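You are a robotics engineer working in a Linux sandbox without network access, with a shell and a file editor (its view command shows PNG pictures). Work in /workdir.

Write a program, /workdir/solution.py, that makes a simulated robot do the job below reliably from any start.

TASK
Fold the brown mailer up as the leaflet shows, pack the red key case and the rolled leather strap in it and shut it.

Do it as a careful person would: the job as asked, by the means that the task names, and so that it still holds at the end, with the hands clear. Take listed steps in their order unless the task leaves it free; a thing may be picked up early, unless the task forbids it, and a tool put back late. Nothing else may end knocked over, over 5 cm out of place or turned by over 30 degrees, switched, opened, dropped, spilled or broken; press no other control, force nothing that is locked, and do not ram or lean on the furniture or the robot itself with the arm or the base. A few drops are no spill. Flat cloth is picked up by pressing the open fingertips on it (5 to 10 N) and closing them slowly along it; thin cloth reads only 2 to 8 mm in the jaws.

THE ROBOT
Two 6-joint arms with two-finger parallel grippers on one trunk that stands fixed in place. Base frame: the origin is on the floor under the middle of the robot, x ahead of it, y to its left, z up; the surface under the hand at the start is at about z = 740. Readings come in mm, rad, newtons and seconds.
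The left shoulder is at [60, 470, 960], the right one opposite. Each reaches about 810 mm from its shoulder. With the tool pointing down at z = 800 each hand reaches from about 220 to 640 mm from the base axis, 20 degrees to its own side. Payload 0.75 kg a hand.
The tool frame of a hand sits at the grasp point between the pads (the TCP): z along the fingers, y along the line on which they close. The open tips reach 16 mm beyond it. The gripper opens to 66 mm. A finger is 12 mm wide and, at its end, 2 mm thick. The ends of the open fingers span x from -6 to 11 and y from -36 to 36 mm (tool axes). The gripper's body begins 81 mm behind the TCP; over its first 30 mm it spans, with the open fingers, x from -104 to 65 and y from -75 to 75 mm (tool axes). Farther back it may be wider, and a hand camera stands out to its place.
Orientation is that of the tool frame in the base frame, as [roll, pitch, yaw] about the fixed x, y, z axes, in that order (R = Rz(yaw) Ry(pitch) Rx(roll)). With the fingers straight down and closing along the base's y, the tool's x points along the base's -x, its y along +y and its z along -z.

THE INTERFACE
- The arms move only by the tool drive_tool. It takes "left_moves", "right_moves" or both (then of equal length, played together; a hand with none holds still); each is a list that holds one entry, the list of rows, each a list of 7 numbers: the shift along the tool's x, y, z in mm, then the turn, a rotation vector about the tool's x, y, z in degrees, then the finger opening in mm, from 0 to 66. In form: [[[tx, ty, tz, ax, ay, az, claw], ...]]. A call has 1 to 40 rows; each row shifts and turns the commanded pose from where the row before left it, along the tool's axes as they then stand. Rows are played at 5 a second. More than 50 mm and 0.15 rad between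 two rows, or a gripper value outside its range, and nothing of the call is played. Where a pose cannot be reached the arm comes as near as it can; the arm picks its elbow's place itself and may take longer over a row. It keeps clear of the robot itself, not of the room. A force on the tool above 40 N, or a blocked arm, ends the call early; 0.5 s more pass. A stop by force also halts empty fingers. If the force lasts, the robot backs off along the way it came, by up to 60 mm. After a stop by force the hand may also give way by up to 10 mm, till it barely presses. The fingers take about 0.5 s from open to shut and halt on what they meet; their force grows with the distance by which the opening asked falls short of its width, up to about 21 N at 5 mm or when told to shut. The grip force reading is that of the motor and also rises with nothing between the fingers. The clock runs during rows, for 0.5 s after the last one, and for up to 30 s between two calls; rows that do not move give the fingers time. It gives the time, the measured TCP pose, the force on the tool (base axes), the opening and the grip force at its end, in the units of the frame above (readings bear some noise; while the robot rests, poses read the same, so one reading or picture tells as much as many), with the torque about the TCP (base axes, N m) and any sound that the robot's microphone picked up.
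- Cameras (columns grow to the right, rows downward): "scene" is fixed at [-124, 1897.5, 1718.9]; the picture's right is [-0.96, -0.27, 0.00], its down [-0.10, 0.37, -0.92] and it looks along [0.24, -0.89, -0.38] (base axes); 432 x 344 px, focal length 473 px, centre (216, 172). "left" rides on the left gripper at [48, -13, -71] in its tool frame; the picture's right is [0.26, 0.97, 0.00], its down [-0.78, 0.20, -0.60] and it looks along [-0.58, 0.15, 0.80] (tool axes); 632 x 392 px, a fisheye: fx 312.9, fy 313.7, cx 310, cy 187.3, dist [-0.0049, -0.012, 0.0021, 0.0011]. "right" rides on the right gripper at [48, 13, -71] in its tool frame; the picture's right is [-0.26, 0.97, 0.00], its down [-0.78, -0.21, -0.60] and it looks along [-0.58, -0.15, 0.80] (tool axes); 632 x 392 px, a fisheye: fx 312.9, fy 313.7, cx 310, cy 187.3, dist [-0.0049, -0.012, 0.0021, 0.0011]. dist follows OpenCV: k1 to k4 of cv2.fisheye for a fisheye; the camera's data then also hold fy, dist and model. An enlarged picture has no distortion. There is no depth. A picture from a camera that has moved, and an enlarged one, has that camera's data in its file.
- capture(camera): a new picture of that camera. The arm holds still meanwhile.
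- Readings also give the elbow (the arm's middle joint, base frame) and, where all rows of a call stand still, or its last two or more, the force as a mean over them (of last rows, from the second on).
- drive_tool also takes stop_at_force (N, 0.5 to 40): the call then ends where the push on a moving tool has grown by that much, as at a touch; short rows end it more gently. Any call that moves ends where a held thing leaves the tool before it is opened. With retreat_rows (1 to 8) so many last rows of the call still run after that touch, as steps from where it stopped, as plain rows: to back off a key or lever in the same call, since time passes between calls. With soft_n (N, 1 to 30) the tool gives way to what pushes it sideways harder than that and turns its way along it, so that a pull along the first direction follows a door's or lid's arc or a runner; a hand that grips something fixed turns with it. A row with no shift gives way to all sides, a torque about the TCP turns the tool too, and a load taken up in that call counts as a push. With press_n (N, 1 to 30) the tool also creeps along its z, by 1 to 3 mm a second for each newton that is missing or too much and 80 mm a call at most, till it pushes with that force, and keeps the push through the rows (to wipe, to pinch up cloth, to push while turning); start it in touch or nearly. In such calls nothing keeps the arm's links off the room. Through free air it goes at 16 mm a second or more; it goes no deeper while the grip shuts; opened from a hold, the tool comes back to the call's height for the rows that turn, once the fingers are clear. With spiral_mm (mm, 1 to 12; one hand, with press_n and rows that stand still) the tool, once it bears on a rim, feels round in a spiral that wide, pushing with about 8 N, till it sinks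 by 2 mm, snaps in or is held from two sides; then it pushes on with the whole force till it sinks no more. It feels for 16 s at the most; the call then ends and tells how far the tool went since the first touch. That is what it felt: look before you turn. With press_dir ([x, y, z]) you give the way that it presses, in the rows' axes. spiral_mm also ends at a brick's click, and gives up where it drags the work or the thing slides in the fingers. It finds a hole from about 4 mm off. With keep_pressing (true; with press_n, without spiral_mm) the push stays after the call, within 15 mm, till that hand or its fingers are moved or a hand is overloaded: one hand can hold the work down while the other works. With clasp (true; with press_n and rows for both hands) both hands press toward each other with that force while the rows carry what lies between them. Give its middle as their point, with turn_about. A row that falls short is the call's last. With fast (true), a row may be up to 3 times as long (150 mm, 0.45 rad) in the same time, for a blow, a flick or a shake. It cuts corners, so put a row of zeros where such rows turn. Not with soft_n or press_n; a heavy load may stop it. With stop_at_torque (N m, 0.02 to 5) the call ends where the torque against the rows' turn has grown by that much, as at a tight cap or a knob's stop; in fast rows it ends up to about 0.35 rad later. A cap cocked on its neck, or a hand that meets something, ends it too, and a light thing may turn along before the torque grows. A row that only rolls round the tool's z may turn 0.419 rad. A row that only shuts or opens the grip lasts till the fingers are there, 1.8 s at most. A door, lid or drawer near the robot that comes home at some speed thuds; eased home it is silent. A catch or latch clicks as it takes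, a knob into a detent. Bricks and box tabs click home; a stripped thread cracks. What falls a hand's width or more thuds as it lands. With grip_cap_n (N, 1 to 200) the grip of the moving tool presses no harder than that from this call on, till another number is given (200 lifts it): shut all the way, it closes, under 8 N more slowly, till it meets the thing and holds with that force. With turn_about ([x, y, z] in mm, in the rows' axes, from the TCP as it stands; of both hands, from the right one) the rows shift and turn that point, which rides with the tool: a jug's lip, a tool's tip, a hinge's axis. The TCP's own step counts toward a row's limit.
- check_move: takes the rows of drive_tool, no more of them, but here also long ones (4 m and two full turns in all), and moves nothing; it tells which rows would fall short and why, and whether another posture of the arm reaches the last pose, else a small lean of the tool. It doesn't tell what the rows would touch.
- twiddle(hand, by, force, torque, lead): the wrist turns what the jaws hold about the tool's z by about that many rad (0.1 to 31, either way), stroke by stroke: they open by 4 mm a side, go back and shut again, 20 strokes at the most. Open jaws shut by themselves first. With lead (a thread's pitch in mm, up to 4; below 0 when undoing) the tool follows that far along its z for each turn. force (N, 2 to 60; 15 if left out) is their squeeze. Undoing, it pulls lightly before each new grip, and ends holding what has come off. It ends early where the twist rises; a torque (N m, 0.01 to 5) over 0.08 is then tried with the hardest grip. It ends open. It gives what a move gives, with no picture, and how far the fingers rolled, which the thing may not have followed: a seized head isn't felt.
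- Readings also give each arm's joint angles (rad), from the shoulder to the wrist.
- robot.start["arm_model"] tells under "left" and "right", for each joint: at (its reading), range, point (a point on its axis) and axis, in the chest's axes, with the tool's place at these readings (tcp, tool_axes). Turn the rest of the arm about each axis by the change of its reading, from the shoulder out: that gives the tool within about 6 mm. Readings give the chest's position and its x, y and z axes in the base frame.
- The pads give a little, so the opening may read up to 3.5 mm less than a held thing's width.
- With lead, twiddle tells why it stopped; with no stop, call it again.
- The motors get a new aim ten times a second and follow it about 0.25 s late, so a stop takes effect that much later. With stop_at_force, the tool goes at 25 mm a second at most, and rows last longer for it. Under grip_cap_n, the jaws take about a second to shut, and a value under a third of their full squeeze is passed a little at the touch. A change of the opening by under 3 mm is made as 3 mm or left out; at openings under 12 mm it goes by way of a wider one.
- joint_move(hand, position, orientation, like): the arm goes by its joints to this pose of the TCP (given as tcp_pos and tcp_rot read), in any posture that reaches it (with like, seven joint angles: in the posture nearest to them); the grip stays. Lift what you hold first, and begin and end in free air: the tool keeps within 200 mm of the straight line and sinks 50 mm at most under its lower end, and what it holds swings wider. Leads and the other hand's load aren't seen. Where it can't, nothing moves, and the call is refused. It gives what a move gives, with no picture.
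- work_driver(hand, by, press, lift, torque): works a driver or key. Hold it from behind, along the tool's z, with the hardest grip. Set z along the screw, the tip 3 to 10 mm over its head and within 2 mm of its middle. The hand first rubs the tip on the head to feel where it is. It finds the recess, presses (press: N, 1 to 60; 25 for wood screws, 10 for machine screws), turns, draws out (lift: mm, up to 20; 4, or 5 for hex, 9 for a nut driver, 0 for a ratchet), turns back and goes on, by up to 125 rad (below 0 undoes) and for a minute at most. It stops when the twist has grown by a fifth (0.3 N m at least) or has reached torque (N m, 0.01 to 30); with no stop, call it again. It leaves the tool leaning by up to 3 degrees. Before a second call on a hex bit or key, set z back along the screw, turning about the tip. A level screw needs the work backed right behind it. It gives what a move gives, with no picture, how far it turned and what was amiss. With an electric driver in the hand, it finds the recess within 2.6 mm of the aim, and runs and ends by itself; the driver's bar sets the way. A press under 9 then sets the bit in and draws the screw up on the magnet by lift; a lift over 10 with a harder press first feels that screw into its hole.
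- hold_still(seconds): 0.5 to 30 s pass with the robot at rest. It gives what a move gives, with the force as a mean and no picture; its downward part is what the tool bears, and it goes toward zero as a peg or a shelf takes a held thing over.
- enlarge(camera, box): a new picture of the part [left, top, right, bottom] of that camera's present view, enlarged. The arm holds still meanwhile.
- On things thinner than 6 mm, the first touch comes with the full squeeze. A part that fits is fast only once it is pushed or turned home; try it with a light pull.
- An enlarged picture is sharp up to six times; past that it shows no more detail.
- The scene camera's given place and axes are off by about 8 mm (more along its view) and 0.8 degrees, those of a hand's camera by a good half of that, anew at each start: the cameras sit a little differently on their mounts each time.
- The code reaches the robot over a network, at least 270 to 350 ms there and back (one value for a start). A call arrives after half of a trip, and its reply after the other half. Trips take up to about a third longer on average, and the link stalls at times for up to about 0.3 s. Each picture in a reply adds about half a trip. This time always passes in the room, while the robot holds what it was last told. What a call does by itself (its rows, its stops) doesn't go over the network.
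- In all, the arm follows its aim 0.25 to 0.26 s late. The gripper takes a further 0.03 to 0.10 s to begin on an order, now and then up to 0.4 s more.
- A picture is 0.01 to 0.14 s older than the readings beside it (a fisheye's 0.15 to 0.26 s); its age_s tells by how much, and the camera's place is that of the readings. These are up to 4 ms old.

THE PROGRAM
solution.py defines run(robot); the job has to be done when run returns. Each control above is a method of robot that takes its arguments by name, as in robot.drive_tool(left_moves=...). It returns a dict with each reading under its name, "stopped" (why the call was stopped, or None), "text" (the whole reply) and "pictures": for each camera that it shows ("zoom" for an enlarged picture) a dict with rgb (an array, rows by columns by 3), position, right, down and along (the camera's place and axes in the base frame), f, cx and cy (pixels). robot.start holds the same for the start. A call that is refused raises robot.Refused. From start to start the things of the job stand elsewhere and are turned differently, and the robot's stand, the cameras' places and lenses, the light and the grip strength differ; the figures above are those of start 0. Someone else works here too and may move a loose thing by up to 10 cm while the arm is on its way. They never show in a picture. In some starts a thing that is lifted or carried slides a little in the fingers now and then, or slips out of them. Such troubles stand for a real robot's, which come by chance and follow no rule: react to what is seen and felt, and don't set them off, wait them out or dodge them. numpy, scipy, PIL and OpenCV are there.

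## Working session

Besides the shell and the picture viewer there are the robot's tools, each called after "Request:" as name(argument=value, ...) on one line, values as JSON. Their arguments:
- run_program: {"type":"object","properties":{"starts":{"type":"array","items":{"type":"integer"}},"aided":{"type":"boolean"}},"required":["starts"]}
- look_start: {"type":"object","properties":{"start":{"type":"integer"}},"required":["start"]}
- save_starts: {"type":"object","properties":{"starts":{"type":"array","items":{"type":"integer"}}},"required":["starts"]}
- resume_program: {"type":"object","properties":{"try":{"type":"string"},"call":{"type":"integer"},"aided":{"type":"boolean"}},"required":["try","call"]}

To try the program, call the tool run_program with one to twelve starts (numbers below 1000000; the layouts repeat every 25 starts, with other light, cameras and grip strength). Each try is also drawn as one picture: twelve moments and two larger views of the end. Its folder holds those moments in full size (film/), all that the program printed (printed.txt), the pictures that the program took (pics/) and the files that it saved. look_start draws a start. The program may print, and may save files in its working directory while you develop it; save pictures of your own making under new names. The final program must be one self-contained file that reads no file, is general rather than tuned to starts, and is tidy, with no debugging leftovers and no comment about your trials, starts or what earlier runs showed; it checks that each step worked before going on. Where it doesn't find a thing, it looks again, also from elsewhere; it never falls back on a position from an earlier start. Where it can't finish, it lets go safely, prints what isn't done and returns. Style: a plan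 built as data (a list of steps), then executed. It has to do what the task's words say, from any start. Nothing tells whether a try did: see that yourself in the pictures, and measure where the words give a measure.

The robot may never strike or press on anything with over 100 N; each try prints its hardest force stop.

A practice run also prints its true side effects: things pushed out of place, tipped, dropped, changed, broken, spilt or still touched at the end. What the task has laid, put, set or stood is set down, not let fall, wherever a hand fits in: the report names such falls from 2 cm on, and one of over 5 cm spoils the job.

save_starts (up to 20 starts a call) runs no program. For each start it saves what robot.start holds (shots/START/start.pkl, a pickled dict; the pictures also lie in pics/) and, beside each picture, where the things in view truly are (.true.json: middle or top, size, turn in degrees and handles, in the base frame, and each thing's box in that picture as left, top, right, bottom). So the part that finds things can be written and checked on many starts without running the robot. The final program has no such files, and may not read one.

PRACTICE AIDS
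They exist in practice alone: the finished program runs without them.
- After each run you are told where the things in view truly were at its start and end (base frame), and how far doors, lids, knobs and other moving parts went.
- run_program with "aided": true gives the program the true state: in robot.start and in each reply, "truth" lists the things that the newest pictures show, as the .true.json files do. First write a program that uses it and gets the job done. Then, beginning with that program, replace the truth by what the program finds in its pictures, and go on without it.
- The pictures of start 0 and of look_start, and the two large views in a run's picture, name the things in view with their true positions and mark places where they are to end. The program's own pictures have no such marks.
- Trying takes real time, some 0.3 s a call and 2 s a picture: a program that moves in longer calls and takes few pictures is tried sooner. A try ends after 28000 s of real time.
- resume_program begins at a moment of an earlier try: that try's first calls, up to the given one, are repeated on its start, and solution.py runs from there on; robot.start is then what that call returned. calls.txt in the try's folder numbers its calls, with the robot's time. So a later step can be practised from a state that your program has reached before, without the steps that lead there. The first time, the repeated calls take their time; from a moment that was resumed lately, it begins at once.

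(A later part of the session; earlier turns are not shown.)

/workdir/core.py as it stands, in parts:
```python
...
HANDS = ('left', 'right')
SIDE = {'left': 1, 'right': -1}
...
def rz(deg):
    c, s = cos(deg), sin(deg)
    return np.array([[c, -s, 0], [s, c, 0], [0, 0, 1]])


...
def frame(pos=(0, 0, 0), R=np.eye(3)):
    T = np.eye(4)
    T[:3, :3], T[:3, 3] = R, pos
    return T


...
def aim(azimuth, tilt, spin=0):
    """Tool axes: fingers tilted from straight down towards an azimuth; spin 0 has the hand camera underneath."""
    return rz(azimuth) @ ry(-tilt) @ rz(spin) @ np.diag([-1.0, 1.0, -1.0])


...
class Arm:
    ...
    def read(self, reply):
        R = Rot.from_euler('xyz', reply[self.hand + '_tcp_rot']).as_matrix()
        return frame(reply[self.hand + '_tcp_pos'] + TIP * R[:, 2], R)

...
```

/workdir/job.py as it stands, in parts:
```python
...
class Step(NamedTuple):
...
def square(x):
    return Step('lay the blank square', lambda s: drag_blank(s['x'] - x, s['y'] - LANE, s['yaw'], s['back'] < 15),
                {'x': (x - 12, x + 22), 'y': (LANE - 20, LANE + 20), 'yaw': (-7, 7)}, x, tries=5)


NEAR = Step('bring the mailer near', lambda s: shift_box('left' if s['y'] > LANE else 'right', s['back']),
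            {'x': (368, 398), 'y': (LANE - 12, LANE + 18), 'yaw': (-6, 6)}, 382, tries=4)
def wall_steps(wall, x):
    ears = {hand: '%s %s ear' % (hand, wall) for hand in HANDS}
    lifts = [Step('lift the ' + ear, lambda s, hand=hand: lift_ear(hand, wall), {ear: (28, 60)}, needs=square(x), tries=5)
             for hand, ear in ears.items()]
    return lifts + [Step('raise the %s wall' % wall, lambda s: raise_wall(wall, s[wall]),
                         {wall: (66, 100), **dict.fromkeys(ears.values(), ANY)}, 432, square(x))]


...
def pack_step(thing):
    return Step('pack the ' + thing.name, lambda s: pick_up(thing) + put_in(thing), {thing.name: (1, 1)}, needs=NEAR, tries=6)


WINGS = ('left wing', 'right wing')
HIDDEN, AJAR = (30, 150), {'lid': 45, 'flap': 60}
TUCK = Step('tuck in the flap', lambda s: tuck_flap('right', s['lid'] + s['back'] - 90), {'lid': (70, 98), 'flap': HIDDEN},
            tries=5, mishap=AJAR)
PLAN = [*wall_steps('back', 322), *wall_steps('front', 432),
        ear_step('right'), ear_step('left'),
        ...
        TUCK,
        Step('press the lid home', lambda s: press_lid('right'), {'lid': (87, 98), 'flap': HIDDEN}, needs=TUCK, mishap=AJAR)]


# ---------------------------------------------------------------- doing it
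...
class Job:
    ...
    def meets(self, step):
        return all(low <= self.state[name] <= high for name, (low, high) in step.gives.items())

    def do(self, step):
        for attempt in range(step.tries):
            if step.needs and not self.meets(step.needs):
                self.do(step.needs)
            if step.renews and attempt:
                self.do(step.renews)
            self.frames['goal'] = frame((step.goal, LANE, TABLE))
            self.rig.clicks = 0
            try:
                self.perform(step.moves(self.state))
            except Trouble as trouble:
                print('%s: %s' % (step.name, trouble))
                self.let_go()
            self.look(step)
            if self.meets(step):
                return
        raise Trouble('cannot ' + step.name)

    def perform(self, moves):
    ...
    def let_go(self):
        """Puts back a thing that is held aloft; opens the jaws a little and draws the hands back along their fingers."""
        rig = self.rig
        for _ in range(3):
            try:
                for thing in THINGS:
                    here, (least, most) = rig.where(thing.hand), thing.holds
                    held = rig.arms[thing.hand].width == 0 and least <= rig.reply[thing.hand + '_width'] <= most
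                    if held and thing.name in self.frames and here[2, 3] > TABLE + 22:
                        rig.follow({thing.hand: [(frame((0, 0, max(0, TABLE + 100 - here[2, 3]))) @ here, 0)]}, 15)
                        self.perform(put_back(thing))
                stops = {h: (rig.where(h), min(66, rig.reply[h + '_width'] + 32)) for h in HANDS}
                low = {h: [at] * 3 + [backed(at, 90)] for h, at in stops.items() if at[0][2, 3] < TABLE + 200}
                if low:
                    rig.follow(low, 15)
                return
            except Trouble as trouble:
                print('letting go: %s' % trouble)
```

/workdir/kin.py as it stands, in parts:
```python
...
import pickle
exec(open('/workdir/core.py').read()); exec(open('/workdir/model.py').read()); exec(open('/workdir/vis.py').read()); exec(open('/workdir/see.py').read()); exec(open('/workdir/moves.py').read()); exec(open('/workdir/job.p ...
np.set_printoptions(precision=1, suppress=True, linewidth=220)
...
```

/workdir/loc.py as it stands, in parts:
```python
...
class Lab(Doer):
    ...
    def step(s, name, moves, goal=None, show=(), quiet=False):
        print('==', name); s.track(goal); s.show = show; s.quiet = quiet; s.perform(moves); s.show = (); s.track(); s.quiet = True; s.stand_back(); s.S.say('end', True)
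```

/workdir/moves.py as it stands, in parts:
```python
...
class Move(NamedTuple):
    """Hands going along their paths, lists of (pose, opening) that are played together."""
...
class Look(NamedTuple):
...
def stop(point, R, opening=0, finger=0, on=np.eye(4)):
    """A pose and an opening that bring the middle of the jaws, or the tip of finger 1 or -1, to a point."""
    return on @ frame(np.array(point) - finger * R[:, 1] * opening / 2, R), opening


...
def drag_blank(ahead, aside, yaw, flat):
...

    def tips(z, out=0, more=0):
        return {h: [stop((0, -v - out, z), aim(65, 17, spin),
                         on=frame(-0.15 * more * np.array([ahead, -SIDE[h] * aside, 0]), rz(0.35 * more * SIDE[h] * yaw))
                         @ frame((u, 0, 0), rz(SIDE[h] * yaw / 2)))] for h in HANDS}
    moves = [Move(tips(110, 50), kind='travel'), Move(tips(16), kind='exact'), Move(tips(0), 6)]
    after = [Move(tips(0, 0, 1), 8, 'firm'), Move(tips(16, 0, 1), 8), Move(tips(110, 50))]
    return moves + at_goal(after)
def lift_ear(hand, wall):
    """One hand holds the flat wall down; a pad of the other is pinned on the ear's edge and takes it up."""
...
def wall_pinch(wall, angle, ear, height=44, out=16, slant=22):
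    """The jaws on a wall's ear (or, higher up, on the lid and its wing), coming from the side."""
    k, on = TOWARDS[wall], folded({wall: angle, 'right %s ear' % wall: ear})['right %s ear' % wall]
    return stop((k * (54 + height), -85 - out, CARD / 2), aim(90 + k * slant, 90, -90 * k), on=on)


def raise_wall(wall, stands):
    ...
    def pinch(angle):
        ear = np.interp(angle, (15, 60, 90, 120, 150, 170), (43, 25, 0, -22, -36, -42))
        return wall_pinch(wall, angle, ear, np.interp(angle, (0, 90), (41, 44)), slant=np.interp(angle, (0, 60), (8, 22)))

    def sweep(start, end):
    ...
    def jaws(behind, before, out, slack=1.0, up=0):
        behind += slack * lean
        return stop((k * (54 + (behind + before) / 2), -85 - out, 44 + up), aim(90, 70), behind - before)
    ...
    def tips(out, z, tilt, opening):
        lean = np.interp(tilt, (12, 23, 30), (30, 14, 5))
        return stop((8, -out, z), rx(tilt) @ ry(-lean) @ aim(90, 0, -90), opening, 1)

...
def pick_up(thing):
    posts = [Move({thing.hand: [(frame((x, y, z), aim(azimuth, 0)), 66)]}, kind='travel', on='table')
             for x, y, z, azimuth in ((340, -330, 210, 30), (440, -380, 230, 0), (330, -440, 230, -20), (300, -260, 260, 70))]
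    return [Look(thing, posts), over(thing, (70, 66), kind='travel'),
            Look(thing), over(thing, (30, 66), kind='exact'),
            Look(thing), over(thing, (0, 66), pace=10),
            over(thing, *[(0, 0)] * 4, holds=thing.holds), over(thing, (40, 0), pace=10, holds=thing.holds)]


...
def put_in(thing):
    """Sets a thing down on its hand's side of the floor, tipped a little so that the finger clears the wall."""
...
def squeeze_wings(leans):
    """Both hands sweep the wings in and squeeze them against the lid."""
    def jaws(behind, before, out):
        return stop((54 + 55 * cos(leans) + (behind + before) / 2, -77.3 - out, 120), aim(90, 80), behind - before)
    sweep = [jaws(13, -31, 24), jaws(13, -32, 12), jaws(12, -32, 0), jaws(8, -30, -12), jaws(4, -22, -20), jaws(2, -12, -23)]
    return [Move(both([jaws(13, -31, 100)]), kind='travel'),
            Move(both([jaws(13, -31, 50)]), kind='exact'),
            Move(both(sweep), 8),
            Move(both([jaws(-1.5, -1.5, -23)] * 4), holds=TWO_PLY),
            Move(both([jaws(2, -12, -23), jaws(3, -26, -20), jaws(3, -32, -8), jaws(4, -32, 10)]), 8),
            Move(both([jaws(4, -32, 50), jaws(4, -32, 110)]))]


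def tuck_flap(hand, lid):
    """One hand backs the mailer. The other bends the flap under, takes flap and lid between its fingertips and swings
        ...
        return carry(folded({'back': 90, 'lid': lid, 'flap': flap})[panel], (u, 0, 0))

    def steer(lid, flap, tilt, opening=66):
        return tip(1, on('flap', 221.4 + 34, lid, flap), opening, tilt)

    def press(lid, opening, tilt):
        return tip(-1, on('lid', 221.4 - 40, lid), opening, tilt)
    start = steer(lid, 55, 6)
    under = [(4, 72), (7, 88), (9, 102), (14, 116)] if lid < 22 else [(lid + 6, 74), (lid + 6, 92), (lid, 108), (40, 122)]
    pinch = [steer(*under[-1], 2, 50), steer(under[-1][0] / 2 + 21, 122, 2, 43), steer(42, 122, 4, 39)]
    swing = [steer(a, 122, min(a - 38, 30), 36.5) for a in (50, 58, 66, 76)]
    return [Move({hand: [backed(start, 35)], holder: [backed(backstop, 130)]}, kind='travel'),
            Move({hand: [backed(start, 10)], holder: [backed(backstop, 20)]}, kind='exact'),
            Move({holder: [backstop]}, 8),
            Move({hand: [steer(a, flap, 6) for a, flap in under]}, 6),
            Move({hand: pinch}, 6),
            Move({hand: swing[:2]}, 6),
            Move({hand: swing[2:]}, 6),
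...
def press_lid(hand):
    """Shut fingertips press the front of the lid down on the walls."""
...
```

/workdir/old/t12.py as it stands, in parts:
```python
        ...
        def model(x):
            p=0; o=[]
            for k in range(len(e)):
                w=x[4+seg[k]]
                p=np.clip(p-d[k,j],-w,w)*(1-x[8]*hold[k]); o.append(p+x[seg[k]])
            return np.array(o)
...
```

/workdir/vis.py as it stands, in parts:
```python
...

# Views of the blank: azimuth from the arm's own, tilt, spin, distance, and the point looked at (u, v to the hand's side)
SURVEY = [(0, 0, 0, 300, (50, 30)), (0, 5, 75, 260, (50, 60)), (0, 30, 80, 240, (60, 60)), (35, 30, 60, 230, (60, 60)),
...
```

```bash
cd /workdir && cat > /tmp/ed.py <<'EOF'
def sub(path, old, new):
    s = open(path).read()
    assert s.count(old) == 1, (path, old, s.count(old))
    open(path, 'w').write(s.replace(old, new))

sub('vis.py', "# Views of the blank: azimuth from the arm's own, tilt, spin, distance, and the point looked at (u, v to the hand's side)",
    "# Views of the blank: azimuth from the arm's own, tilt, spin, distance, and the point looked at on the hand's side")
sub('moves.py', '''    def tips(z, out=0, more=0):
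        return {h: [stop((0, -v - out, z), aim(65, 17, spin),
                         on=frame(-0.15 * more * np.array([ahead, -SIDE[h] * aside, 0]), rz(0.35 * more * SIDE[h] * yaw))
                         @ frame((u, 0, 0), rz(SIDE[h] * yaw / 2)))] for h in HANDS}
''', '''    def tips(z, out=0, more=0):
        def place(s):
            slip = frame(-0.15 * more * np.array([ahead, -s * aside, 0]), rz(0.35 * more * s * yaw))
            return slip @ frame((u, 0, 0), rz(s * yaw / 2))
        return {h: [stop((0, -v - out, z), aim(65, 17, spin), on=place(SIDE[h]))] for h in HANDS}
''')
sub('moves.py', '''        return wall_pinch(wall, angle, ear, np.interp(angle, (0, 90), (41, 44)), slant=np.interp(angle, (0, 60), (8, 22)))
''', '''        height, slant = np.interp(angle, (0, 90), (41, 44)), np.interp(angle, (0, 60), (8, 22))
        return wall_pinch(wall, angle, ear, height, slant=slant)
''')
sub('moves.py', '''    posts = [Move({thing.hand: [(frame((x, y, z), aim(azimuth, 0)), 66)]}, kind='travel', on='table')
             for x, y, z, azimuth in ((340, -330, 210, 30), (440, -380, 230, 0), (330, -440, 230, -20), (300, -260, 260, 70))]
''', '''    """Looks for a thing, makes sure of it twice on the way down, and lifts it."""
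    places = (((340, -330, 210), 30), ((440, -380, 230), 0), ((330, -440, 230), -20), ((300, -260, 260), 70))
    posts = [Move({thing.hand: [(frame(place, aim(azimuth, 0)), 66)]}, kind='travel', on='table')
             for place, azimuth in places]
''')
sub('moves.py', '''    sweep = [jaws(13, -31, 24), jaws(13, -32, 12), jaws(12, -32, 0), jaws(8, -30, -12), jaws(4, -22, -20), jaws(2, -12, -23)]
''', '''    sweep = [jaws(13, -31, 24), jaws(13, -32, 12), jaws(12, -32, 0), jaws(8, -30, -12), jaws(4, -22, -20),
             jaws(2, -12, -23)]
''')
sub('moves.py', '''    under = [(4, 72), (7, 88), (9, 102), (14, 116)] if lid < 22 else [(lid + 6, 74), (lid + 6, 92), (lid, 108), (40, 122)]
''', '''    if lid < 22:
        under = [(4, 72), (7, 88), (9, 102), (14, 116)]
    else:
        under = [(lid + 6, 74), (lid + 6, 92), (lid, 108), (40, 122)]
''')
sub('job.py', '''    lifts = [Step('lift the ' + ear, lambda s, hand=hand: lift_ear(hand, wall), {ear: (28, 60)}, needs=square(x), tries=5)
             for hand, ear in ears.items()]
''', '''    lifts = [Step('lift the ' + ear, lambda s, hand=hand: lift_ear(hand, wall), {ear: (28, 60)},
                  needs=square(x), tries=5) for hand, ear in ears.items()]
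''')
sub('job.py', '''    return Step('pack the ' + thing.name, lambda s: pick_up(thing) + put_in(thing), {thing.name: (1, 1)}, needs=NEAR, tries=6)
''', '''    return Step('pack the ' + thing.name, lambda s: pick_up(thing) + put_in(thing), {thing.name: (1, 1)},
                needs=NEAR, tries=6)
''')
sub('job.py', '''TUCK = Step('tuck in the flap', lambda s: tuck_flap('right', s['lid'] + s['back'] - 90), {'lid': (70, 98), 'flap': HIDDEN},
            tries=5, mishap=AJAR)
''', '''TUCK = Step('tuck in the flap', lambda s: tuck_flap('right', s['lid'] + s['back'] - 90),
            {'lid': (70, 98), 'flap': HIDDEN}, tries=5, mishap=AJAR)
''')
sub('job.py', '''        Step('press the lid home', lambda s: press_lid('right'), {'lid': (87, 98), 'flap': HIDDEN}, needs=TUCK, mishap=AJAR)]
''', '''        Step('press the lid home', lambda s: press_lid('right'), {'lid': (87, 98), 'flap': HIDDEN},
             needs=TUCK, mishap=AJAR)]
''')
sub('job.py', '''"""Puts back a thing that is held aloft; opens the jaws a little and draws the hands back along their fingers."""''',
 '''"""Puts back a thing that is held aloft, opens the jaws a little and draws the hands back."""''')
EOF
python3 /tmp/ed.py; awk 'length > 120 {print FILENAME": "FNR": "$0}' core.py model.py vis.py see.py moves.py job.py main.py
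cat > final.sh <<'EOF'
#!/bin/bash
# builds the final, self-contained program
cd /workdir
python3 - <<'PY'
import re
parts = [open(f).read().strip('\n') for f in 'core.py model.py vis.py see.py moves.py job.py main.py'.split()]
text = '\n\n\n'.join(parts) + '\n'
text = ''.join(l for l in text.splitlines(True) if not l.rstrip().endswith('#dev'))
open('solution.py', 'w').write(text)
PY
python3 -c "import solution; print(len(solution.PLAN), 'steps')"; wc -l solution.py; grep -n "open(\|pickle\|truth\|#dev" solution.py
EOF
chmod +x final.sh; ./final.sh; rm -rf __pycache__; sed -n 1,20p solution.py; tail -20 solution.py
```

```text
19 steps
1428 solution.py
"""Folds the mailer up, packs the key case and the leather strap in it, and shuts it.

The hand cameras first find the flat blank, which also serves to learn the errors of the arms' readings. Then the steps
of PLAN are carried out in turn. After each, a model of the folded mailer is fitted to pictures from both hands; a step
whose result lies outside its ranges is tried again from the state that was seen. Lengths are in mm, angles in degrees.
"""
import contextlib
import functools
import itertools
import re
from typing import Callable, NamedTuple

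import cv2
import numpy as np
from scipy.optimize import least_squares
from scipy.spatial.transform import Rotation as Rot

TABLE = 740.0                      # height of the work top
HANDS = ('left', 'right')
SIDE = {'left': 1, 'right': -1}
                low = {h: [at] * 3 + [backed(at, 90)] for h, at in stops.items() if at[0][2, 3] < TABLE + 200}
                if low:
                    rig.follow(low, 15)
                return
            except Trouble as trouble:
                print('letting go: %s' % trouble)


def run(robot):
    job = Job(Rig(robot))
    remaining = list(PLAN)
    try:
        job.begin()
        while remaining:
            job.do(remaining[0])
            remaining.pop(0)
        print('The mailer is folded, packed and shut.')
    except Trouble as trouble:
        job.let_go()
        print('Stopped: %s. Not done: %s.' % (trouble, '; '.join(step.name for step in remaining)))
```

```bash
cd /workdir && cat > /tmp/ed.py <<'EOF'
def sub(path, old, new):
    s = open(path).read()
    assert s.count(old) == 1, (path, old, s.count(old))
    open(path, 'w').write(s.replace(old, new))
sub('job.py', '''            if self.meets(step):
                return
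        raise''', '''            if self.meets(step):
                return
            print('%s: not done yet' % step.name)
        raise''')
EOF
python3 /tmp/ed.py; ./final.sh; cp solution.py old/final_v1.py
```

```text
19 steps
1429 solution.py
```

Request:
run_program(starts=[100,101,102,103,104,105,106,107,108,109,110,111])

```text
start 100: the program ran to its end; ended at 1001 s after 447 calls; force stops 0; side effects: none; picture: runs/075_start100/film.png
truly, at the start (base frame, mm): brown mailer middle [321.0, -48.0, 741.0], turned -89.0 degrees; red key case middle [351.0, -379.0, 748.0], turned 94.0 degrees; brown mailer inside top [325.0, -48.0, 743.0], turned -89.0 degrees; rolled leather strap middle [370.0, 283.0, 751.0], turned -90.0 degrees; brown mailer right outer wall middle [323.0, -168.0, 741.0], turned to -0.0 degrees (shut 90.0, open 0.0); brown mailer right back ear middle [407.0, -155.0, 741.0], turned to 0.0 degrees (shut 90.0, open 0.0); brown mailer right wall top middle [323.0, -203.0, 741.0], turned to 0.0 degrees (shut 90.0, open 0.0); brown mailer right inner wall middle [324.0, -237.0, 741.0], turned to 0.0 degrees (shut 90.0, open 0.0); brown mailer right lid wing middle [492.0, -145.0, 741.0], turned to 0.0 degrees (shut 90.0, open 0.0); brown mailer right front ear middle [238.0, -158.0, 741.0], turned to -0.0 degrees (shut 90.0, open 0.0); brown mailer back wall middle [406.0, -47.0, 741.0], turned to -0.0 degrees (shut 90.0, open 0.0); brown mailer left outer wall middle [318.0, 72.0, 741.0], turned to -0.0 degrees (shut 90.0, open 0.0); brown mailer left wall top middle [318.0, 107.0, 741.0], turned to 0.0 degrees (shut 90.0, open 0.0); brown mailer left back ear middle [403.0, 62.0, 741.0], turned to 0.0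 degrees (shut 90.0, open 0.0); brown mailer left inner wall middle [317.0, 141.0, 741.0], turned to 0.0 degrees (shut 90.0, open 0.0); brown mailer lid middle [490.0, -45.0, 741.0], turned to -0.0 degrees (shut 90.0, open 0.0)
truly, at the end (base frame, mm): brown mailer right wall top middle [369.0, -102.0, 804.0], turned to 93.3 degrees (shut 90.0, open 0.0); brown mailer left wall top middle [368.0, 69.0, 804.0], turned to 92.2 degrees (shut 90.0, open 0.0); brown mailer right outer wall middle [369.0, -105.0, 773.0], turned to 89.6 degrees (shut 90.0, open 0.0); brown mailer right lid wing middle [370.0, -93.0, 779.0], turned to 92.3 degrees (shut 90.0, open 0.0); brown mailer left outer wall middle [368.0, 72.0, 773.0], turned to 89.6 degrees (shut 90.0, open 0.0); brown mailer right inner wall middle [369.0, -98.0, 773.0], turned to 86.1 degrees (shut 90.0, open 0.0); brown mailer left lid wing middle [369.0, 59.0, 779.0], turned to 92.6 degrees (shut 90.0, open 0.0); brown mailer left inner wall middle [368.0, 65.0, 773.0], turned to 87.1 degrees (shut 90.0, open 0.0); brown mailer front wall middle [314.0, -17.0, 773.0], turned to 89.2 degrees (shut 90.0, open 0.0); brown mailer lid middle [369.0, -17.0, 802.0], turned to 91.3 degrees (shut 90.0, open 0.0)
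truly, parts that move: brown mailer right outer wall turns from 90 (shut) to 0 (open) degrees: -0 at the start, -0 to 90.5 on the way, 89.6 at the end; brown mailer right back ear turns from 90 (shut) to 0 (open) degrees: 0 at the start, -36.8 to 172 on the way, 89.5 at the end; brown mailer right wall top turns from 90 (shut) to 0 (open) degrees: 0 at the start, 0 to 99.3 on the way, 93.3 at the end; brown mailer right inner wall turns from 90 (shut) to 0 (open) degrees: 0 at the start, 0 to 110.7 on the way, 86.1 at the end; brown mailer right lid wing turns from 90 (shut) to 0 (open) degrees: 0 at the start, 0 to 172 on the way, 92.3 at the end; brown mailer right front ear turns from 90 (shut) to 0 (open) degrees: -0 at the start, -37.1 to 172 on the way, 89.5 at the end; brown mailer back wall turns from 90 (shut) to 0 (open) degrees: -0 at the start, -0 to 150 on the way, 91.2 at the end; brown mailer left outer wall turns from 90 (shut) to 0 (open) degrees: -0 at the start, -0 to 90.5 on the way, 89.6 at the end
The mailer is folded, packed and shut.

start 101: the program ran to its end; ended at 1021 s after 456 calls; force stops 0; side effects: none; picture: runs/075_start101/film.png
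truly, at the start (base frame, mm): brown mailer middle [312.0, -113.0, 741.0], turned -57.0 degrees; red key case middle [307.0, -436.0, 748.0], turned -81.0 degrees; brown mailer inside top [315.0, -111.0, 743.0], turned -57.0 degrees; rolled leather strap middle [320.0, 283.0, 751.0], turned -90.0 degrees; brown mailer right inner wall middle [415.0, -272.0, 741.0], turned to 0.0 degrees (shut 90.0, open 0.0); brown mailer right wall top middle [396.0, -243.0, 741.0], turned to 0.0 degrees (shut 90.0, open 0.0); brown mailer right outer wall middle [377.0, -214.0, 741.0], turned to -0.0 degrees (shut 90.0, open 0.0); brown mailer right front ear middle [300.0, -250.0, 741.0], turned to -0.0 degrees (shut 90.0, open 0.0); brown mailer right back ear middle [442.0, -159.0, 741.0], turned to 0.0 degrees (shut 90.0, open 0.0); brown mailer left back ear middle [323.0, 24.0, 741.0], turned to 0.0 degrees (shut 90.0, open 0.0); brown mailer left wall top middle [228.0, 17.0, 741.0], turned to 0.0 degrees (shut 90.0, open 0.0); brown mailer left outer wall middle [247.0, -12.0, 741.0], turned to -0.0 degrees (shut 90.0, open 0.0); brown mailer left inner wall middle [209.0, 46.0, 741.0], turned to 0.0 degrees (shut 90.0, open 0.0); brown mailer left lid wing middle [400.0, 63.0, 741.0], turned to 0.0 degrees (shut 90.0, open 0.0); brown mailer left front ear middle [182.0, -68.0, 741.0], turned to -0.0 degrees (shut 90.0, open 0.0); brown mailer back wall middle [384.0, -67.0, 741.0], turned to -0.0 degrees (shut 90.0, open 0.0)
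truly, at the end (base frame, mm): brown mailer right wall top middle [381.0, -94.0, 804.0], turned to 93.3 degrees (shut 90.0, open 0.0); brown mailer left wall top middle [374.0, 76.0, 804.0], turned to 92.4 degrees (shut 90.0, open 0.0); brown mailer right outer wall middle [381.0, -98.0, 773.0], turned to 89.6 degrees (shut 90.0, open 0.0); brown mailer left outer wall middle [373.0, 79.0, 773.0], turned to 89.6 degrees (shut 90.0, open 0.0); brown mailer right lid wing middle [381.0, -85.0, 779.0], turned to 92.9 degrees (shut 90.0, open 0.0); brown mailer right inner wall middle [380.0, -91.0, 773.0], turned to 86.0 degrees (shut 90.0, open 0.0); brown mailer left lid wing middle [375.0, 67.0, 779.0], turned to 92.8 degrees (shut 90.0, open 0.0); brown mailer left inner wall middle [374.0, 72.0, 773.0], turned to 86.9 degrees (shut 90.0, open 0.0); brown mailer front wall middle [323.0, -12.0, 773.0], turned to 89.3 degrees (shut 90.0, open 0.0); brown mailer lid middle [377.0, -9.0, 802.0], turned to 91.4 degrees (shut 90.0, open 0.0)
truly, parts that move: brown mailer right inner wall turns from 90 (shut) to 0 (open) degrees: 0 at the start, 0 to 109.6 on the way, 86 at the end; brown mailer right wall top turns from 90 (shut) to 0 (open) degrees: 0 at the start, 0 to 99.2 on the way, 93.3 at the end; brown mailer right outer wall turns from 90 (shut) to 0 (open) degrees: -0 at the start, -0 to 90.5 on the way, 89.6 at the end; brown mailer right front ear turns from 90 (shut) to 0 (open) degrees: -0 at the start, -37.4 to 172 on the way, 89.5 at the end; brown mailer right back ear turns from 90 (shut) to 0 (open) degrees: 0 at the start, -37.1 to 172 on the way, 89.5 at the end; brown mailer left back ear turns from 90 (shut) to 0 (open) degrees: 0 at the start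, -37.6 to 172 on the way, 89.5 at the end; brown mailer left wall top turns from 90 (shut) to 0 (open) degrees: 0 at the start, -0.1 to 94.3 on the way, 92.4 at the end; brown mailer left outer wall turns from 90 (shut) to 0 (open) degrees: -0 at the start, -0 to 90.5 on the way, 89.6 at the end
The mailer is folded, packed and shut.

start 102: the program ran to its end; ended at 1058 s after 454 calls; force stops 0; side effects: none; picture: runs/075_start102/film.png
truly, at the start (base frame, mm): brown mailer middle [348.0, -114.0, 741.0], turned -110.0 degrees; red key case middle [342.0, -438.0, 748.0], turned 87.0 degrees; brown mailer inside top [352.0, -115.0, 743.0], turned -110.0 degrees; rolled leather strap middle [370.0, 283.0, 751.0], turned -90.0 degrees; brown mailer left wall top middle [402.0, 31.0, 741.0], turned to 0.0 degrees (shut 90.0, open 0.0); brown mailer left front ear middle [307.0, 17.0, 741.0], turned to -0.0 degrees (shut 90.0, open 0.0); brown mailer left outer wall middle [390.0, -2.0, 741.0], turned to -0.0 degrees (shut 90.0, open 0.0); brown mailer left inner wall middle [414.0, 63.0, 741.0], turned to 0.0 degrees (shut 90.0, open 0.0); brown mailer left back ear middle [465.0, -41.0, 741.0], turned to 0.0 degrees (shut 90.0, open 0.0); brown mailer front wall middle [268.0, -84.0, 741.0], turned to 0.0 degrees (shut 90.0, open 0.0); brown mailer back wall middle [428.0, -144.0, 741.0], turned to -0.0 degrees (shut 90.0, open 0.0); brown mailer right back ear middle [389.0, -245.0, 741.0], turned to 0.0 degrees (shut 90.0, open 0.0); brown mailer right inner wall middle [282.0, -291.0, 741.0], turned to 0.0 degrees (shut 90.0, open 0.0); brown mailer right lid wing middle [472.0, -267.0, 741.0], turned to 0.0 degrees (shut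 90.0, open 0.0); brown mailer left lid wing middle [542.0, -79.0, 741.0], turned to 0.0 degrees (shut 90.0, open 0.0); brown mailer right wall top middle [294.0, -259.0, 741.0], turned to 0.0 degrees (shut 90.0, open 0.0)
truly, at the end (base frame, mm): brown mailer left wall top middle [375.0, 66.0, 804.0], turned to 92.2 degrees (shut 90.0, open 0.0); brown mailer right wall top middle [385.0, -104.0, 804.0], turned to 93.3 degrees (shut 90.0, open 0.0); brown mailer left outer wall middle [375.0, 69.0, 773.0], turned to 89.6 degrees (shut 90.0, open 0.0); brown mailer left lid wing middle [377.0, 56.0, 779.0], turned to 92.9 degrees (shut 90.0, open 0.0); brown mailer right outer wall middle [385.0, -108.0, 773.0], turned to 89.6 degrees (shut 90.0, open 0.0); brown mailer left inner wall middle [375.0, 62.0, 773.0], turned to 87.1 degrees (shut 90.0, open 0.0); brown mailer right lid wing middle [385.0, -95.0, 779.0], turned to 92.7 degrees (shut 90.0, open 0.0); brown mailer right inner wall middle [385.0, -101.0, 773.0], turned to 86.1 degrees (shut 90.0, open 0.0); brown mailer front wall middle [326.0, -22.0, 773.0], turned to 89.2 degrees (shut 90.0, open 0.0); brown mailer lid middle [380.0, -19.0, 802.0], turned to 91.2 degrees (shut 90.0, open 0.0)
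truly, parts that move: brown mailer left wall top turns from 90 (shut) to 0 (open) degrees: 0 at the start, 0 to 94.2 on the way, 92.2 at the end; brown mailer left front ear turns from 90 (shut) to 0 (open) degrees: -0 at the start, -36.7 to 172 on the way, 89.5 at the end; brown mailer left outer wall turns from 90 (shut) to 0 (open) degrees: -0 at the start, -0 to 90.5 on the way, 89.6 at the end; brown mailer left inner wall turns from 90 (shut) to 0 (open) degrees: 0 at the start, 0 to 112.2 on the way, 87.1 at the end; brown mailer left back ear turns from 90 (shut) to 0 (open) degrees: 0 at the start, -37.6 to 172 on the way, 89.5 at the end; brown mailer front wall turns from 90 (shut) to 0 (open) degrees: 0 at the start, -0.3 to 149.5 on the way, 89.2 at the end; brown mailer back wall turns from 90 (shut) to 0 (open) degrees: -0 at the start, -0 to 149.8 on the way, 91.2 at the end; brown mailer right back ear turns from 90 (shut) to 0 (open) degrees: 0 at the start, -37 to 172 on the way, 89.5 at the end
tuck in the flap: not done yet
The mailer is folded, packed and shut.

start 103: the program ran to its end; ended at 1056 s after 466 calls; force stops 0; side effects: none; picture: runs/075_start103/film.png
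truly, at the start (base frame, mm): brown mailer middle [330.0, -109.0, 741.0], turned -59.0 degrees; red key case middle [357.0, -441.0, 748.0], turned 80.0 degrees; brown mailer inside top [334.0, -107.0, 743.0], turned -59.0 degrees; rolled leather strap middle [370.0, 283.0, 751.0], turned -90.0 degrees; brown mailer left back ear middle [347.0, 28.0, 741.0], turned to 0.0 degrees (shut 90.0, open 0.0); brown mailer left lid wing middle [425.0, 64.0, 741.0], turned to 0.0 degrees (shut 90.0, open 0.0); brown mailer left wall top middle [251.0, 25.0, 741.0], turned to 0.0 degrees (shut 90.0, open 0.0); brown mailer left outer wall middle [269.0, -5.0, 741.0], turned to -0.0 degrees (shut 90.0, open 0.0); brown mailer left inner wall middle [234.0, 54.0, 741.0], turned to 0.0 degrees (shut 90.0, open 0.0); brown mailer back wall middle [404.0, -65.0, 741.0], turned to -0.0 degrees (shut 90.0, open 0.0); brown mailer right inner wall middle [426.0, -271.0, 741.0], turned to 0.0 degrees (shut 90.0, open 0.0); brown mailer lid middle [476.0, -22.0, 741.0], turned to -0.0 degrees (shut 90.0, open 0.0); brown mailer right wall top middle [409.0, -242.0, 741.0], turned to 0.0 degrees (shut 90.0, open 0.0); brown mailer right outer wall middle [391.0, -212.0, 741.0], turned to -0.0 degrees (shut 90.0, open 0.0); brown mailer left front ear middle [202.0, -58.0, 741.0], turned to -0.0 degrees (shut 90.0, open 0.0); brown mailer right front ear middle [313.0, -245.0, 741.0], turned to -0.0 degrees (shut 90.0, open 0.0)
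truly, at the end (base frame, mm): brown mailer right wall top middle [365.0, -110.0, 804.0], turned to 93.2 degrees (shut 90.0, open 0.0); brown mailer left wall top middle [365.0, 61.0, 804.0], turned to 92.2 degrees (shut 90.0, open 0.0); brown mailer right outer wall middle [365.0, -113.0, 773.0], turned to 89.6 degrees (shut 90.0, open 0.0); brown mailer right lid wing middle [366.0, -100.0, 779.0], turned to 92.9 degrees (shut 90.0, open 0.0); brown mailer right inner wall middle [365.0, -106.0, 773.0], turned to 86.1 degrees (shut 90.0, open 0.0); brown mailer left outer wall middle [365.0, 64.0, 773.0], turned to 89.6 degrees (shut 90.0, open 0.0); brown mailer left lid wing middle [366.0, 51.0, 779.0], turned to 92.4 degrees (shut 90.0, open 0.0); brown mailer left inner wall middle [365.0, 57.0, 773.0], turned to 87.2 degrees (shut 90.0, open 0.0); brown mailer lid middle [365.0, -25.0, 803.0], turned to 91.0 degrees (shut 90.0, open 0.0); brown mailer front wall middle [311.0, -24.0, 773.0], turned to 89.3 degrees (shut 90.0, open 0.0)
truly, parts that move: brown mailer left back ear turns from 90 (shut) to 0 (open) degrees: 0 at the start, -37.1 to 172 on the way, 89.5 at the end; brown mailer left lid wing turns from 90 (shut) to 0 (open) degrees: 0 at the start, -13 to 171.6 on the way, 92.4 at the end; brown mailer left wall top turns from 90 (shut) to 0 (open) degrees: 0 at the start, -0.1 to 94.2 on the way, 92.2 at the end; brown mailer left outer wall turns from 90 (shut) to 0 (open) degrees: -0 at the start, -0 to 90.5 on the way, 89.6 at the end; brown mailer left inner wall turns from 90 (shut) to 0 (open) degrees: 0 at the start, 0 to 111.7 on the way, 87.2 at the end; brown mailer back wall turns from 90 (shut) to 0 (open) degrees: -0 at the start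, -0 to 150 on the way, 91.1 at the end; brown mailer right inner wall turns from 90 (shut) to 0 (open) degrees: 0 at the start, 0 to 108 on the way, 86.1 at the end; brown mailer lid turns from 90 (shut) to 0 (open) degrees: -0 at the start, -0.9 to 91.5 on the way, 91 at the end
The mailer is folded, packed and shut.

start 104: the program ran to its end; ended at 1071 s after 473 calls; force stops 0; side effects: none; picture: runs/075_start104/film.png
truly, at the start (base frame, mm): brown mailer middle [367.0, -119.0, 741.0], turned -107.0 degrees; red key case middle [349.0, -371.0, 748.0], turned -9.0 degrees; brown mailer inside top [370.0, -120.0, 743.0], turned -107.0 degrees; rolled leather strap middle [370.0, 283.0, 751.0], turned -90.0 degrees; brown mailer left inner wall middle [421.0, 63.0, 741.0], turned to 0.0 degrees (shut 90.0, open 0.0); brown mailer left front ear middle [317.0, 10.0, 741.0], turned to -0.0 degrees (shut 90.0, open 0.0); brown mailer left wall top middle [411.0, 30.0, 741.0], turned to 0.0 degrees (shut 90.0, open 0.0); brown mailer left outer wall middle [401.0, -4.0, 741.0], turned to -0.0 degrees (shut 90.0, open 0.0); brown mailer right outer wall middle [332.0, -234.0, 741.0], turned to -0.0 degrees (shut 90.0, open 0.0); brown mailer right wall top middle [322.0, -267.0, 741.0], turned to 0.0 degrees (shut 90.0, open 0.0); brown mailer right back ear middle [416.0, -247.0, 741.0], turned to 0.0 degrees (shut 90.0, open 0.0); brown mailer right inner wall middle [312.0, -300.0, 741.0], turned to 0.0 degrees (shut 90.0, open 0.0); brown mailer right front ear middle [255.0, -199.0, 741.0], turned to -0.0 degrees (shut 90.0, open 0.0); brown mailer left back ear middle [478.0, -39.0, 741.0], turned to 0.0 degrees (shut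 90.0, open 0.0); brown mailer back wall middle [449.0, -143.0, 741.0], turned to -0.0 degrees (shut 90.0, open 0.0); brown mailer front wall middle [285.0, -94.0, 741.0], turned to 0.0 degrees (shut 90.0, open 0.0)
truly, at the end (base frame, mm): brown mailer right wall top middle [376.0, -110.0, 804.0], turned to 92.9 degrees (shut 90.0, open 0.0); brown mailer left wall top middle [382.0, 60.0, 804.0], turned to 92.7 degrees (shut 90.0, open 0.0); brown mailer right outer wall middle [376.0, -113.0, 773.0], turned to 89.6 degrees (shut 90.0, open 0.0); brown mailer left outer wall middle [382.0, 64.0, 773.0], turned to 89.6 degrees (shut 90.0, open 0.0); brown mailer right lid wing middle [378.0, -101.0, 779.0], turned to 93.0 degrees (shut 90.0, open 0.0); brown mailer right inner wall middle [376.0, -106.0, 773.0], turned to 86.5 degrees (shut 90.0, open 0.0); brown mailer left lid wing middle [383.0, 50.0, 779.0], turned to 93.8 degrees (shut 90.0, open 0.0); brown mailer left inner wall middle [382.0, 56.0, 773.0], turned to 86.7 degrees (shut 90.0, open 0.0); brown mailer lid middle [379.0, -25.0, 802.0], turned to 91.3 degrees (shut 90.0, open 0.0); brown mailer front wall middle [325.0, -23.0, 773.0], turned to 89.3 degrees (shut 90.0, open 0.0)
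truly, parts that move: brown mailer left inner wall turns from 90 (shut) to 0 (open) degrees: 0 at the start, 0 to 112.5 on the way, 86.7 at the end; brown mailer left front ear turns from 90 (shut) to 0 (open) degrees: -0 at the start, -37.3 to 172 on the way, 89.5 at the end; brown mailer left wall top turns from 90 (shut) to 0 (open) degrees: 0 at the start, 0 to 94.2 on the way, 92.7 at the end; brown mailer left outer wall turns from 90 (shut) to 0 (open) degrees: -0 at the start, -0 to 90.5 on the way, 89.6 at the end; brown mailer right outer wall turns from 90 (shut) to 0 (open) degrees: -0 at the start, -0 to 90.5 on the way, 89.6 at the end; brown mailer right wall top turns from 90 (shut) to 0 (open) degrees: 0 at the start, 0 to 98.9 on the way, 92.9 at the end; brown mailer right back ear turns from 90 (shut) to 0 (open) degrees: 0 at the start, -37.7 to 172 on the way, 89.5 at the end; brown mailer right inner wall turns from 90 (shut) to 0 (open) degrees: 0 at the start, 0 to 109.9 on the way, 86.5 at the end
roll the left side over its ears: not done yet
The mailer is folded, packed and shut.

start 105: the program ran to its end; ended at 1127 s after 492 calls; force stops 1, the hardest at 40 N; side effects: none; picture: runs/075_start105/film.png
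truly, at the start (base frame, mm): brown mailer middle [310.0, -104.0, 741.0], turned -97.0 degrees; red key case middle [397.0, -346.0, 748.0], turned 103.0 degrees; brown mailer inside top [314.0, -105.0, 743.0], turned -97.0 degrees; rolled leather strap middle [370.0, 283.0, 751.0], turned -90.0 degrees; brown mailer left wall top middle [330.0, 50.0, 741.0], turned to 0.0 degrees (shut 90.0, open 0.0); brown mailer left inner wall middle [335.0, 84.0, 741.0], turned to 0.0 degrees (shut 90.0, open 0.0); brown mailer left outer wall middle [326.0, 15.0, 741.0], turned to -0.0 degrees (shut 90.0, open 0.0); brown mailer left back ear middle [408.0, -7.0, 741.0], turned to 0.0 degrees (shut 90.0, open 0.0); brown mailer left front ear middle [241.0, 15.0, 741.0], turned to -0.0 degrees (shut 90.0, open 0.0); brown mailer right back ear middle [380.0, -223.0, 741.0], turned to 0.0 degrees (shut 90.0, open 0.0); brown mailer right inner wall middle [286.0, -292.0, 741.0], turned to 0.0 degrees (shut 90.0, open 0.0); brown mailer right wall top middle [291.0, -258.0, 741.0], turned to 0.0 degrees (shut 90.0, open 0.0); brown mailer right lid wing middle [466.0, -225.0, 741.0], turned to 0.0 degrees (shut 90.0, open 0.0); brown mailer right outer wall middle [295.0, -223.0, 741.0], turned to -0.0 degrees (shut 90.0, open 0.0); brown mailer left lid wing middle [492.0, -26.0, 741.0], turned to 0.0 degrees (shut 90.0, open 0.0); brown mailer back wall middle [395.0, -115.0, 741.0], turned to -0.0 degrees (shut 90.0, open 0.0)
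truly, at the end (base frame, mm): brown mailer right wall top middle [369.0, -94.0, 804.0], turned to 93.3 degrees (shut 90.0, open 0.0); brown mailer left wall top middle [379.0, 77.0, 804.0], turned to 92.2 degrees (shut 90.0, open 0.0); brown mailer right outer wall middle [369.0, -97.0, 773.0], turned to 89.6 degrees (shut 90.0, open 0.0); brown mailer right lid wing middle [371.0, -83.0, 779.0], turned to 95.3 degrees (shut 90.0, open 0.0); brown mailer right inner wall middle [369.0, -90.0, 773.0], turned to 86.1 degrees (shut 90.0, open 0.0); brown mailer left outer wall middle [379.0, 80.0, 773.0], turned to 89.6 degrees (shut 90.0, open 0.0); brown mailer left lid wing middle [379.0, 66.0, 779.0], turned to 94.5 degrees (shut 90.0, open 0.0); brown mailer left inner wall middle [378.0, 73.0, 773.0], turned to 87.2 degrees (shut 90.0, open 0.0); brown mailer lid middle [374.0, -9.0, 802.0], turned to 91.3 degrees (shut 90.0, open 0.0); brown mailer front wall middle [319.0, -6.0, 773.0], turned to 89.3 degrees (shut 90.0, open 0.0)
truly, parts that move: brown mailer left wall top turns from 90 (shut) to 0 (open) degrees: 0 at the start, 0 to 94.2 on the way, 92.2 at the end; brown mailer left inner wall turns from 90 (shut) to 0 (open) degrees: 0 at the start, 0 to 112.7 on the way, 87.2 at the end; brown mailer left outer wall turns from 90 (shut) to 0 (open) degrees: -0 at the start, -0.1 to 90.5 on the way, 89.6 at the end; brown mailer left back ear turns from 90 (shut) to 0 (open) degrees: 0 at the start, -37 to 172 on the way, 89.5 at the end; brown mailer left front ear turns from 90 (shut) to 0 (open) degrees: -0 at the start, -37.5 to 172 on the way, 89.5 at the end; brown mailer right back ear turns from 90 (shut) to 0 (open) degrees: 0 at the start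, -37.6 to 172 on the way, 89.5 at the end; brown mailer right inner wall turns from 90 (shut) to 0 (open) degrees: 0 at the start, 0 to 109.7 on the way, 86.1 at the end; brown mailer right wall top turns from 90 (shut) to 0 (open) degrees: 0 at the start, 0 to 98.9 on the way, 93.3 at the end
roll the left side over its ears: the left jaws read 2.1 mm
roll the left side over its ears: not done yet
roll the right side over its ears: the arm was stopped: stopped in row 2 (right hand): the force on the tool passed its limit at 40 N (the readings are from after the stop); the commanded pose is now the measured one
The mailer is folded, packed and shut.

start 106: the program ran to its end; ended at 1021 s after 456 calls; force stops 0; side effects: none; picture: runs/075_start106/film.png
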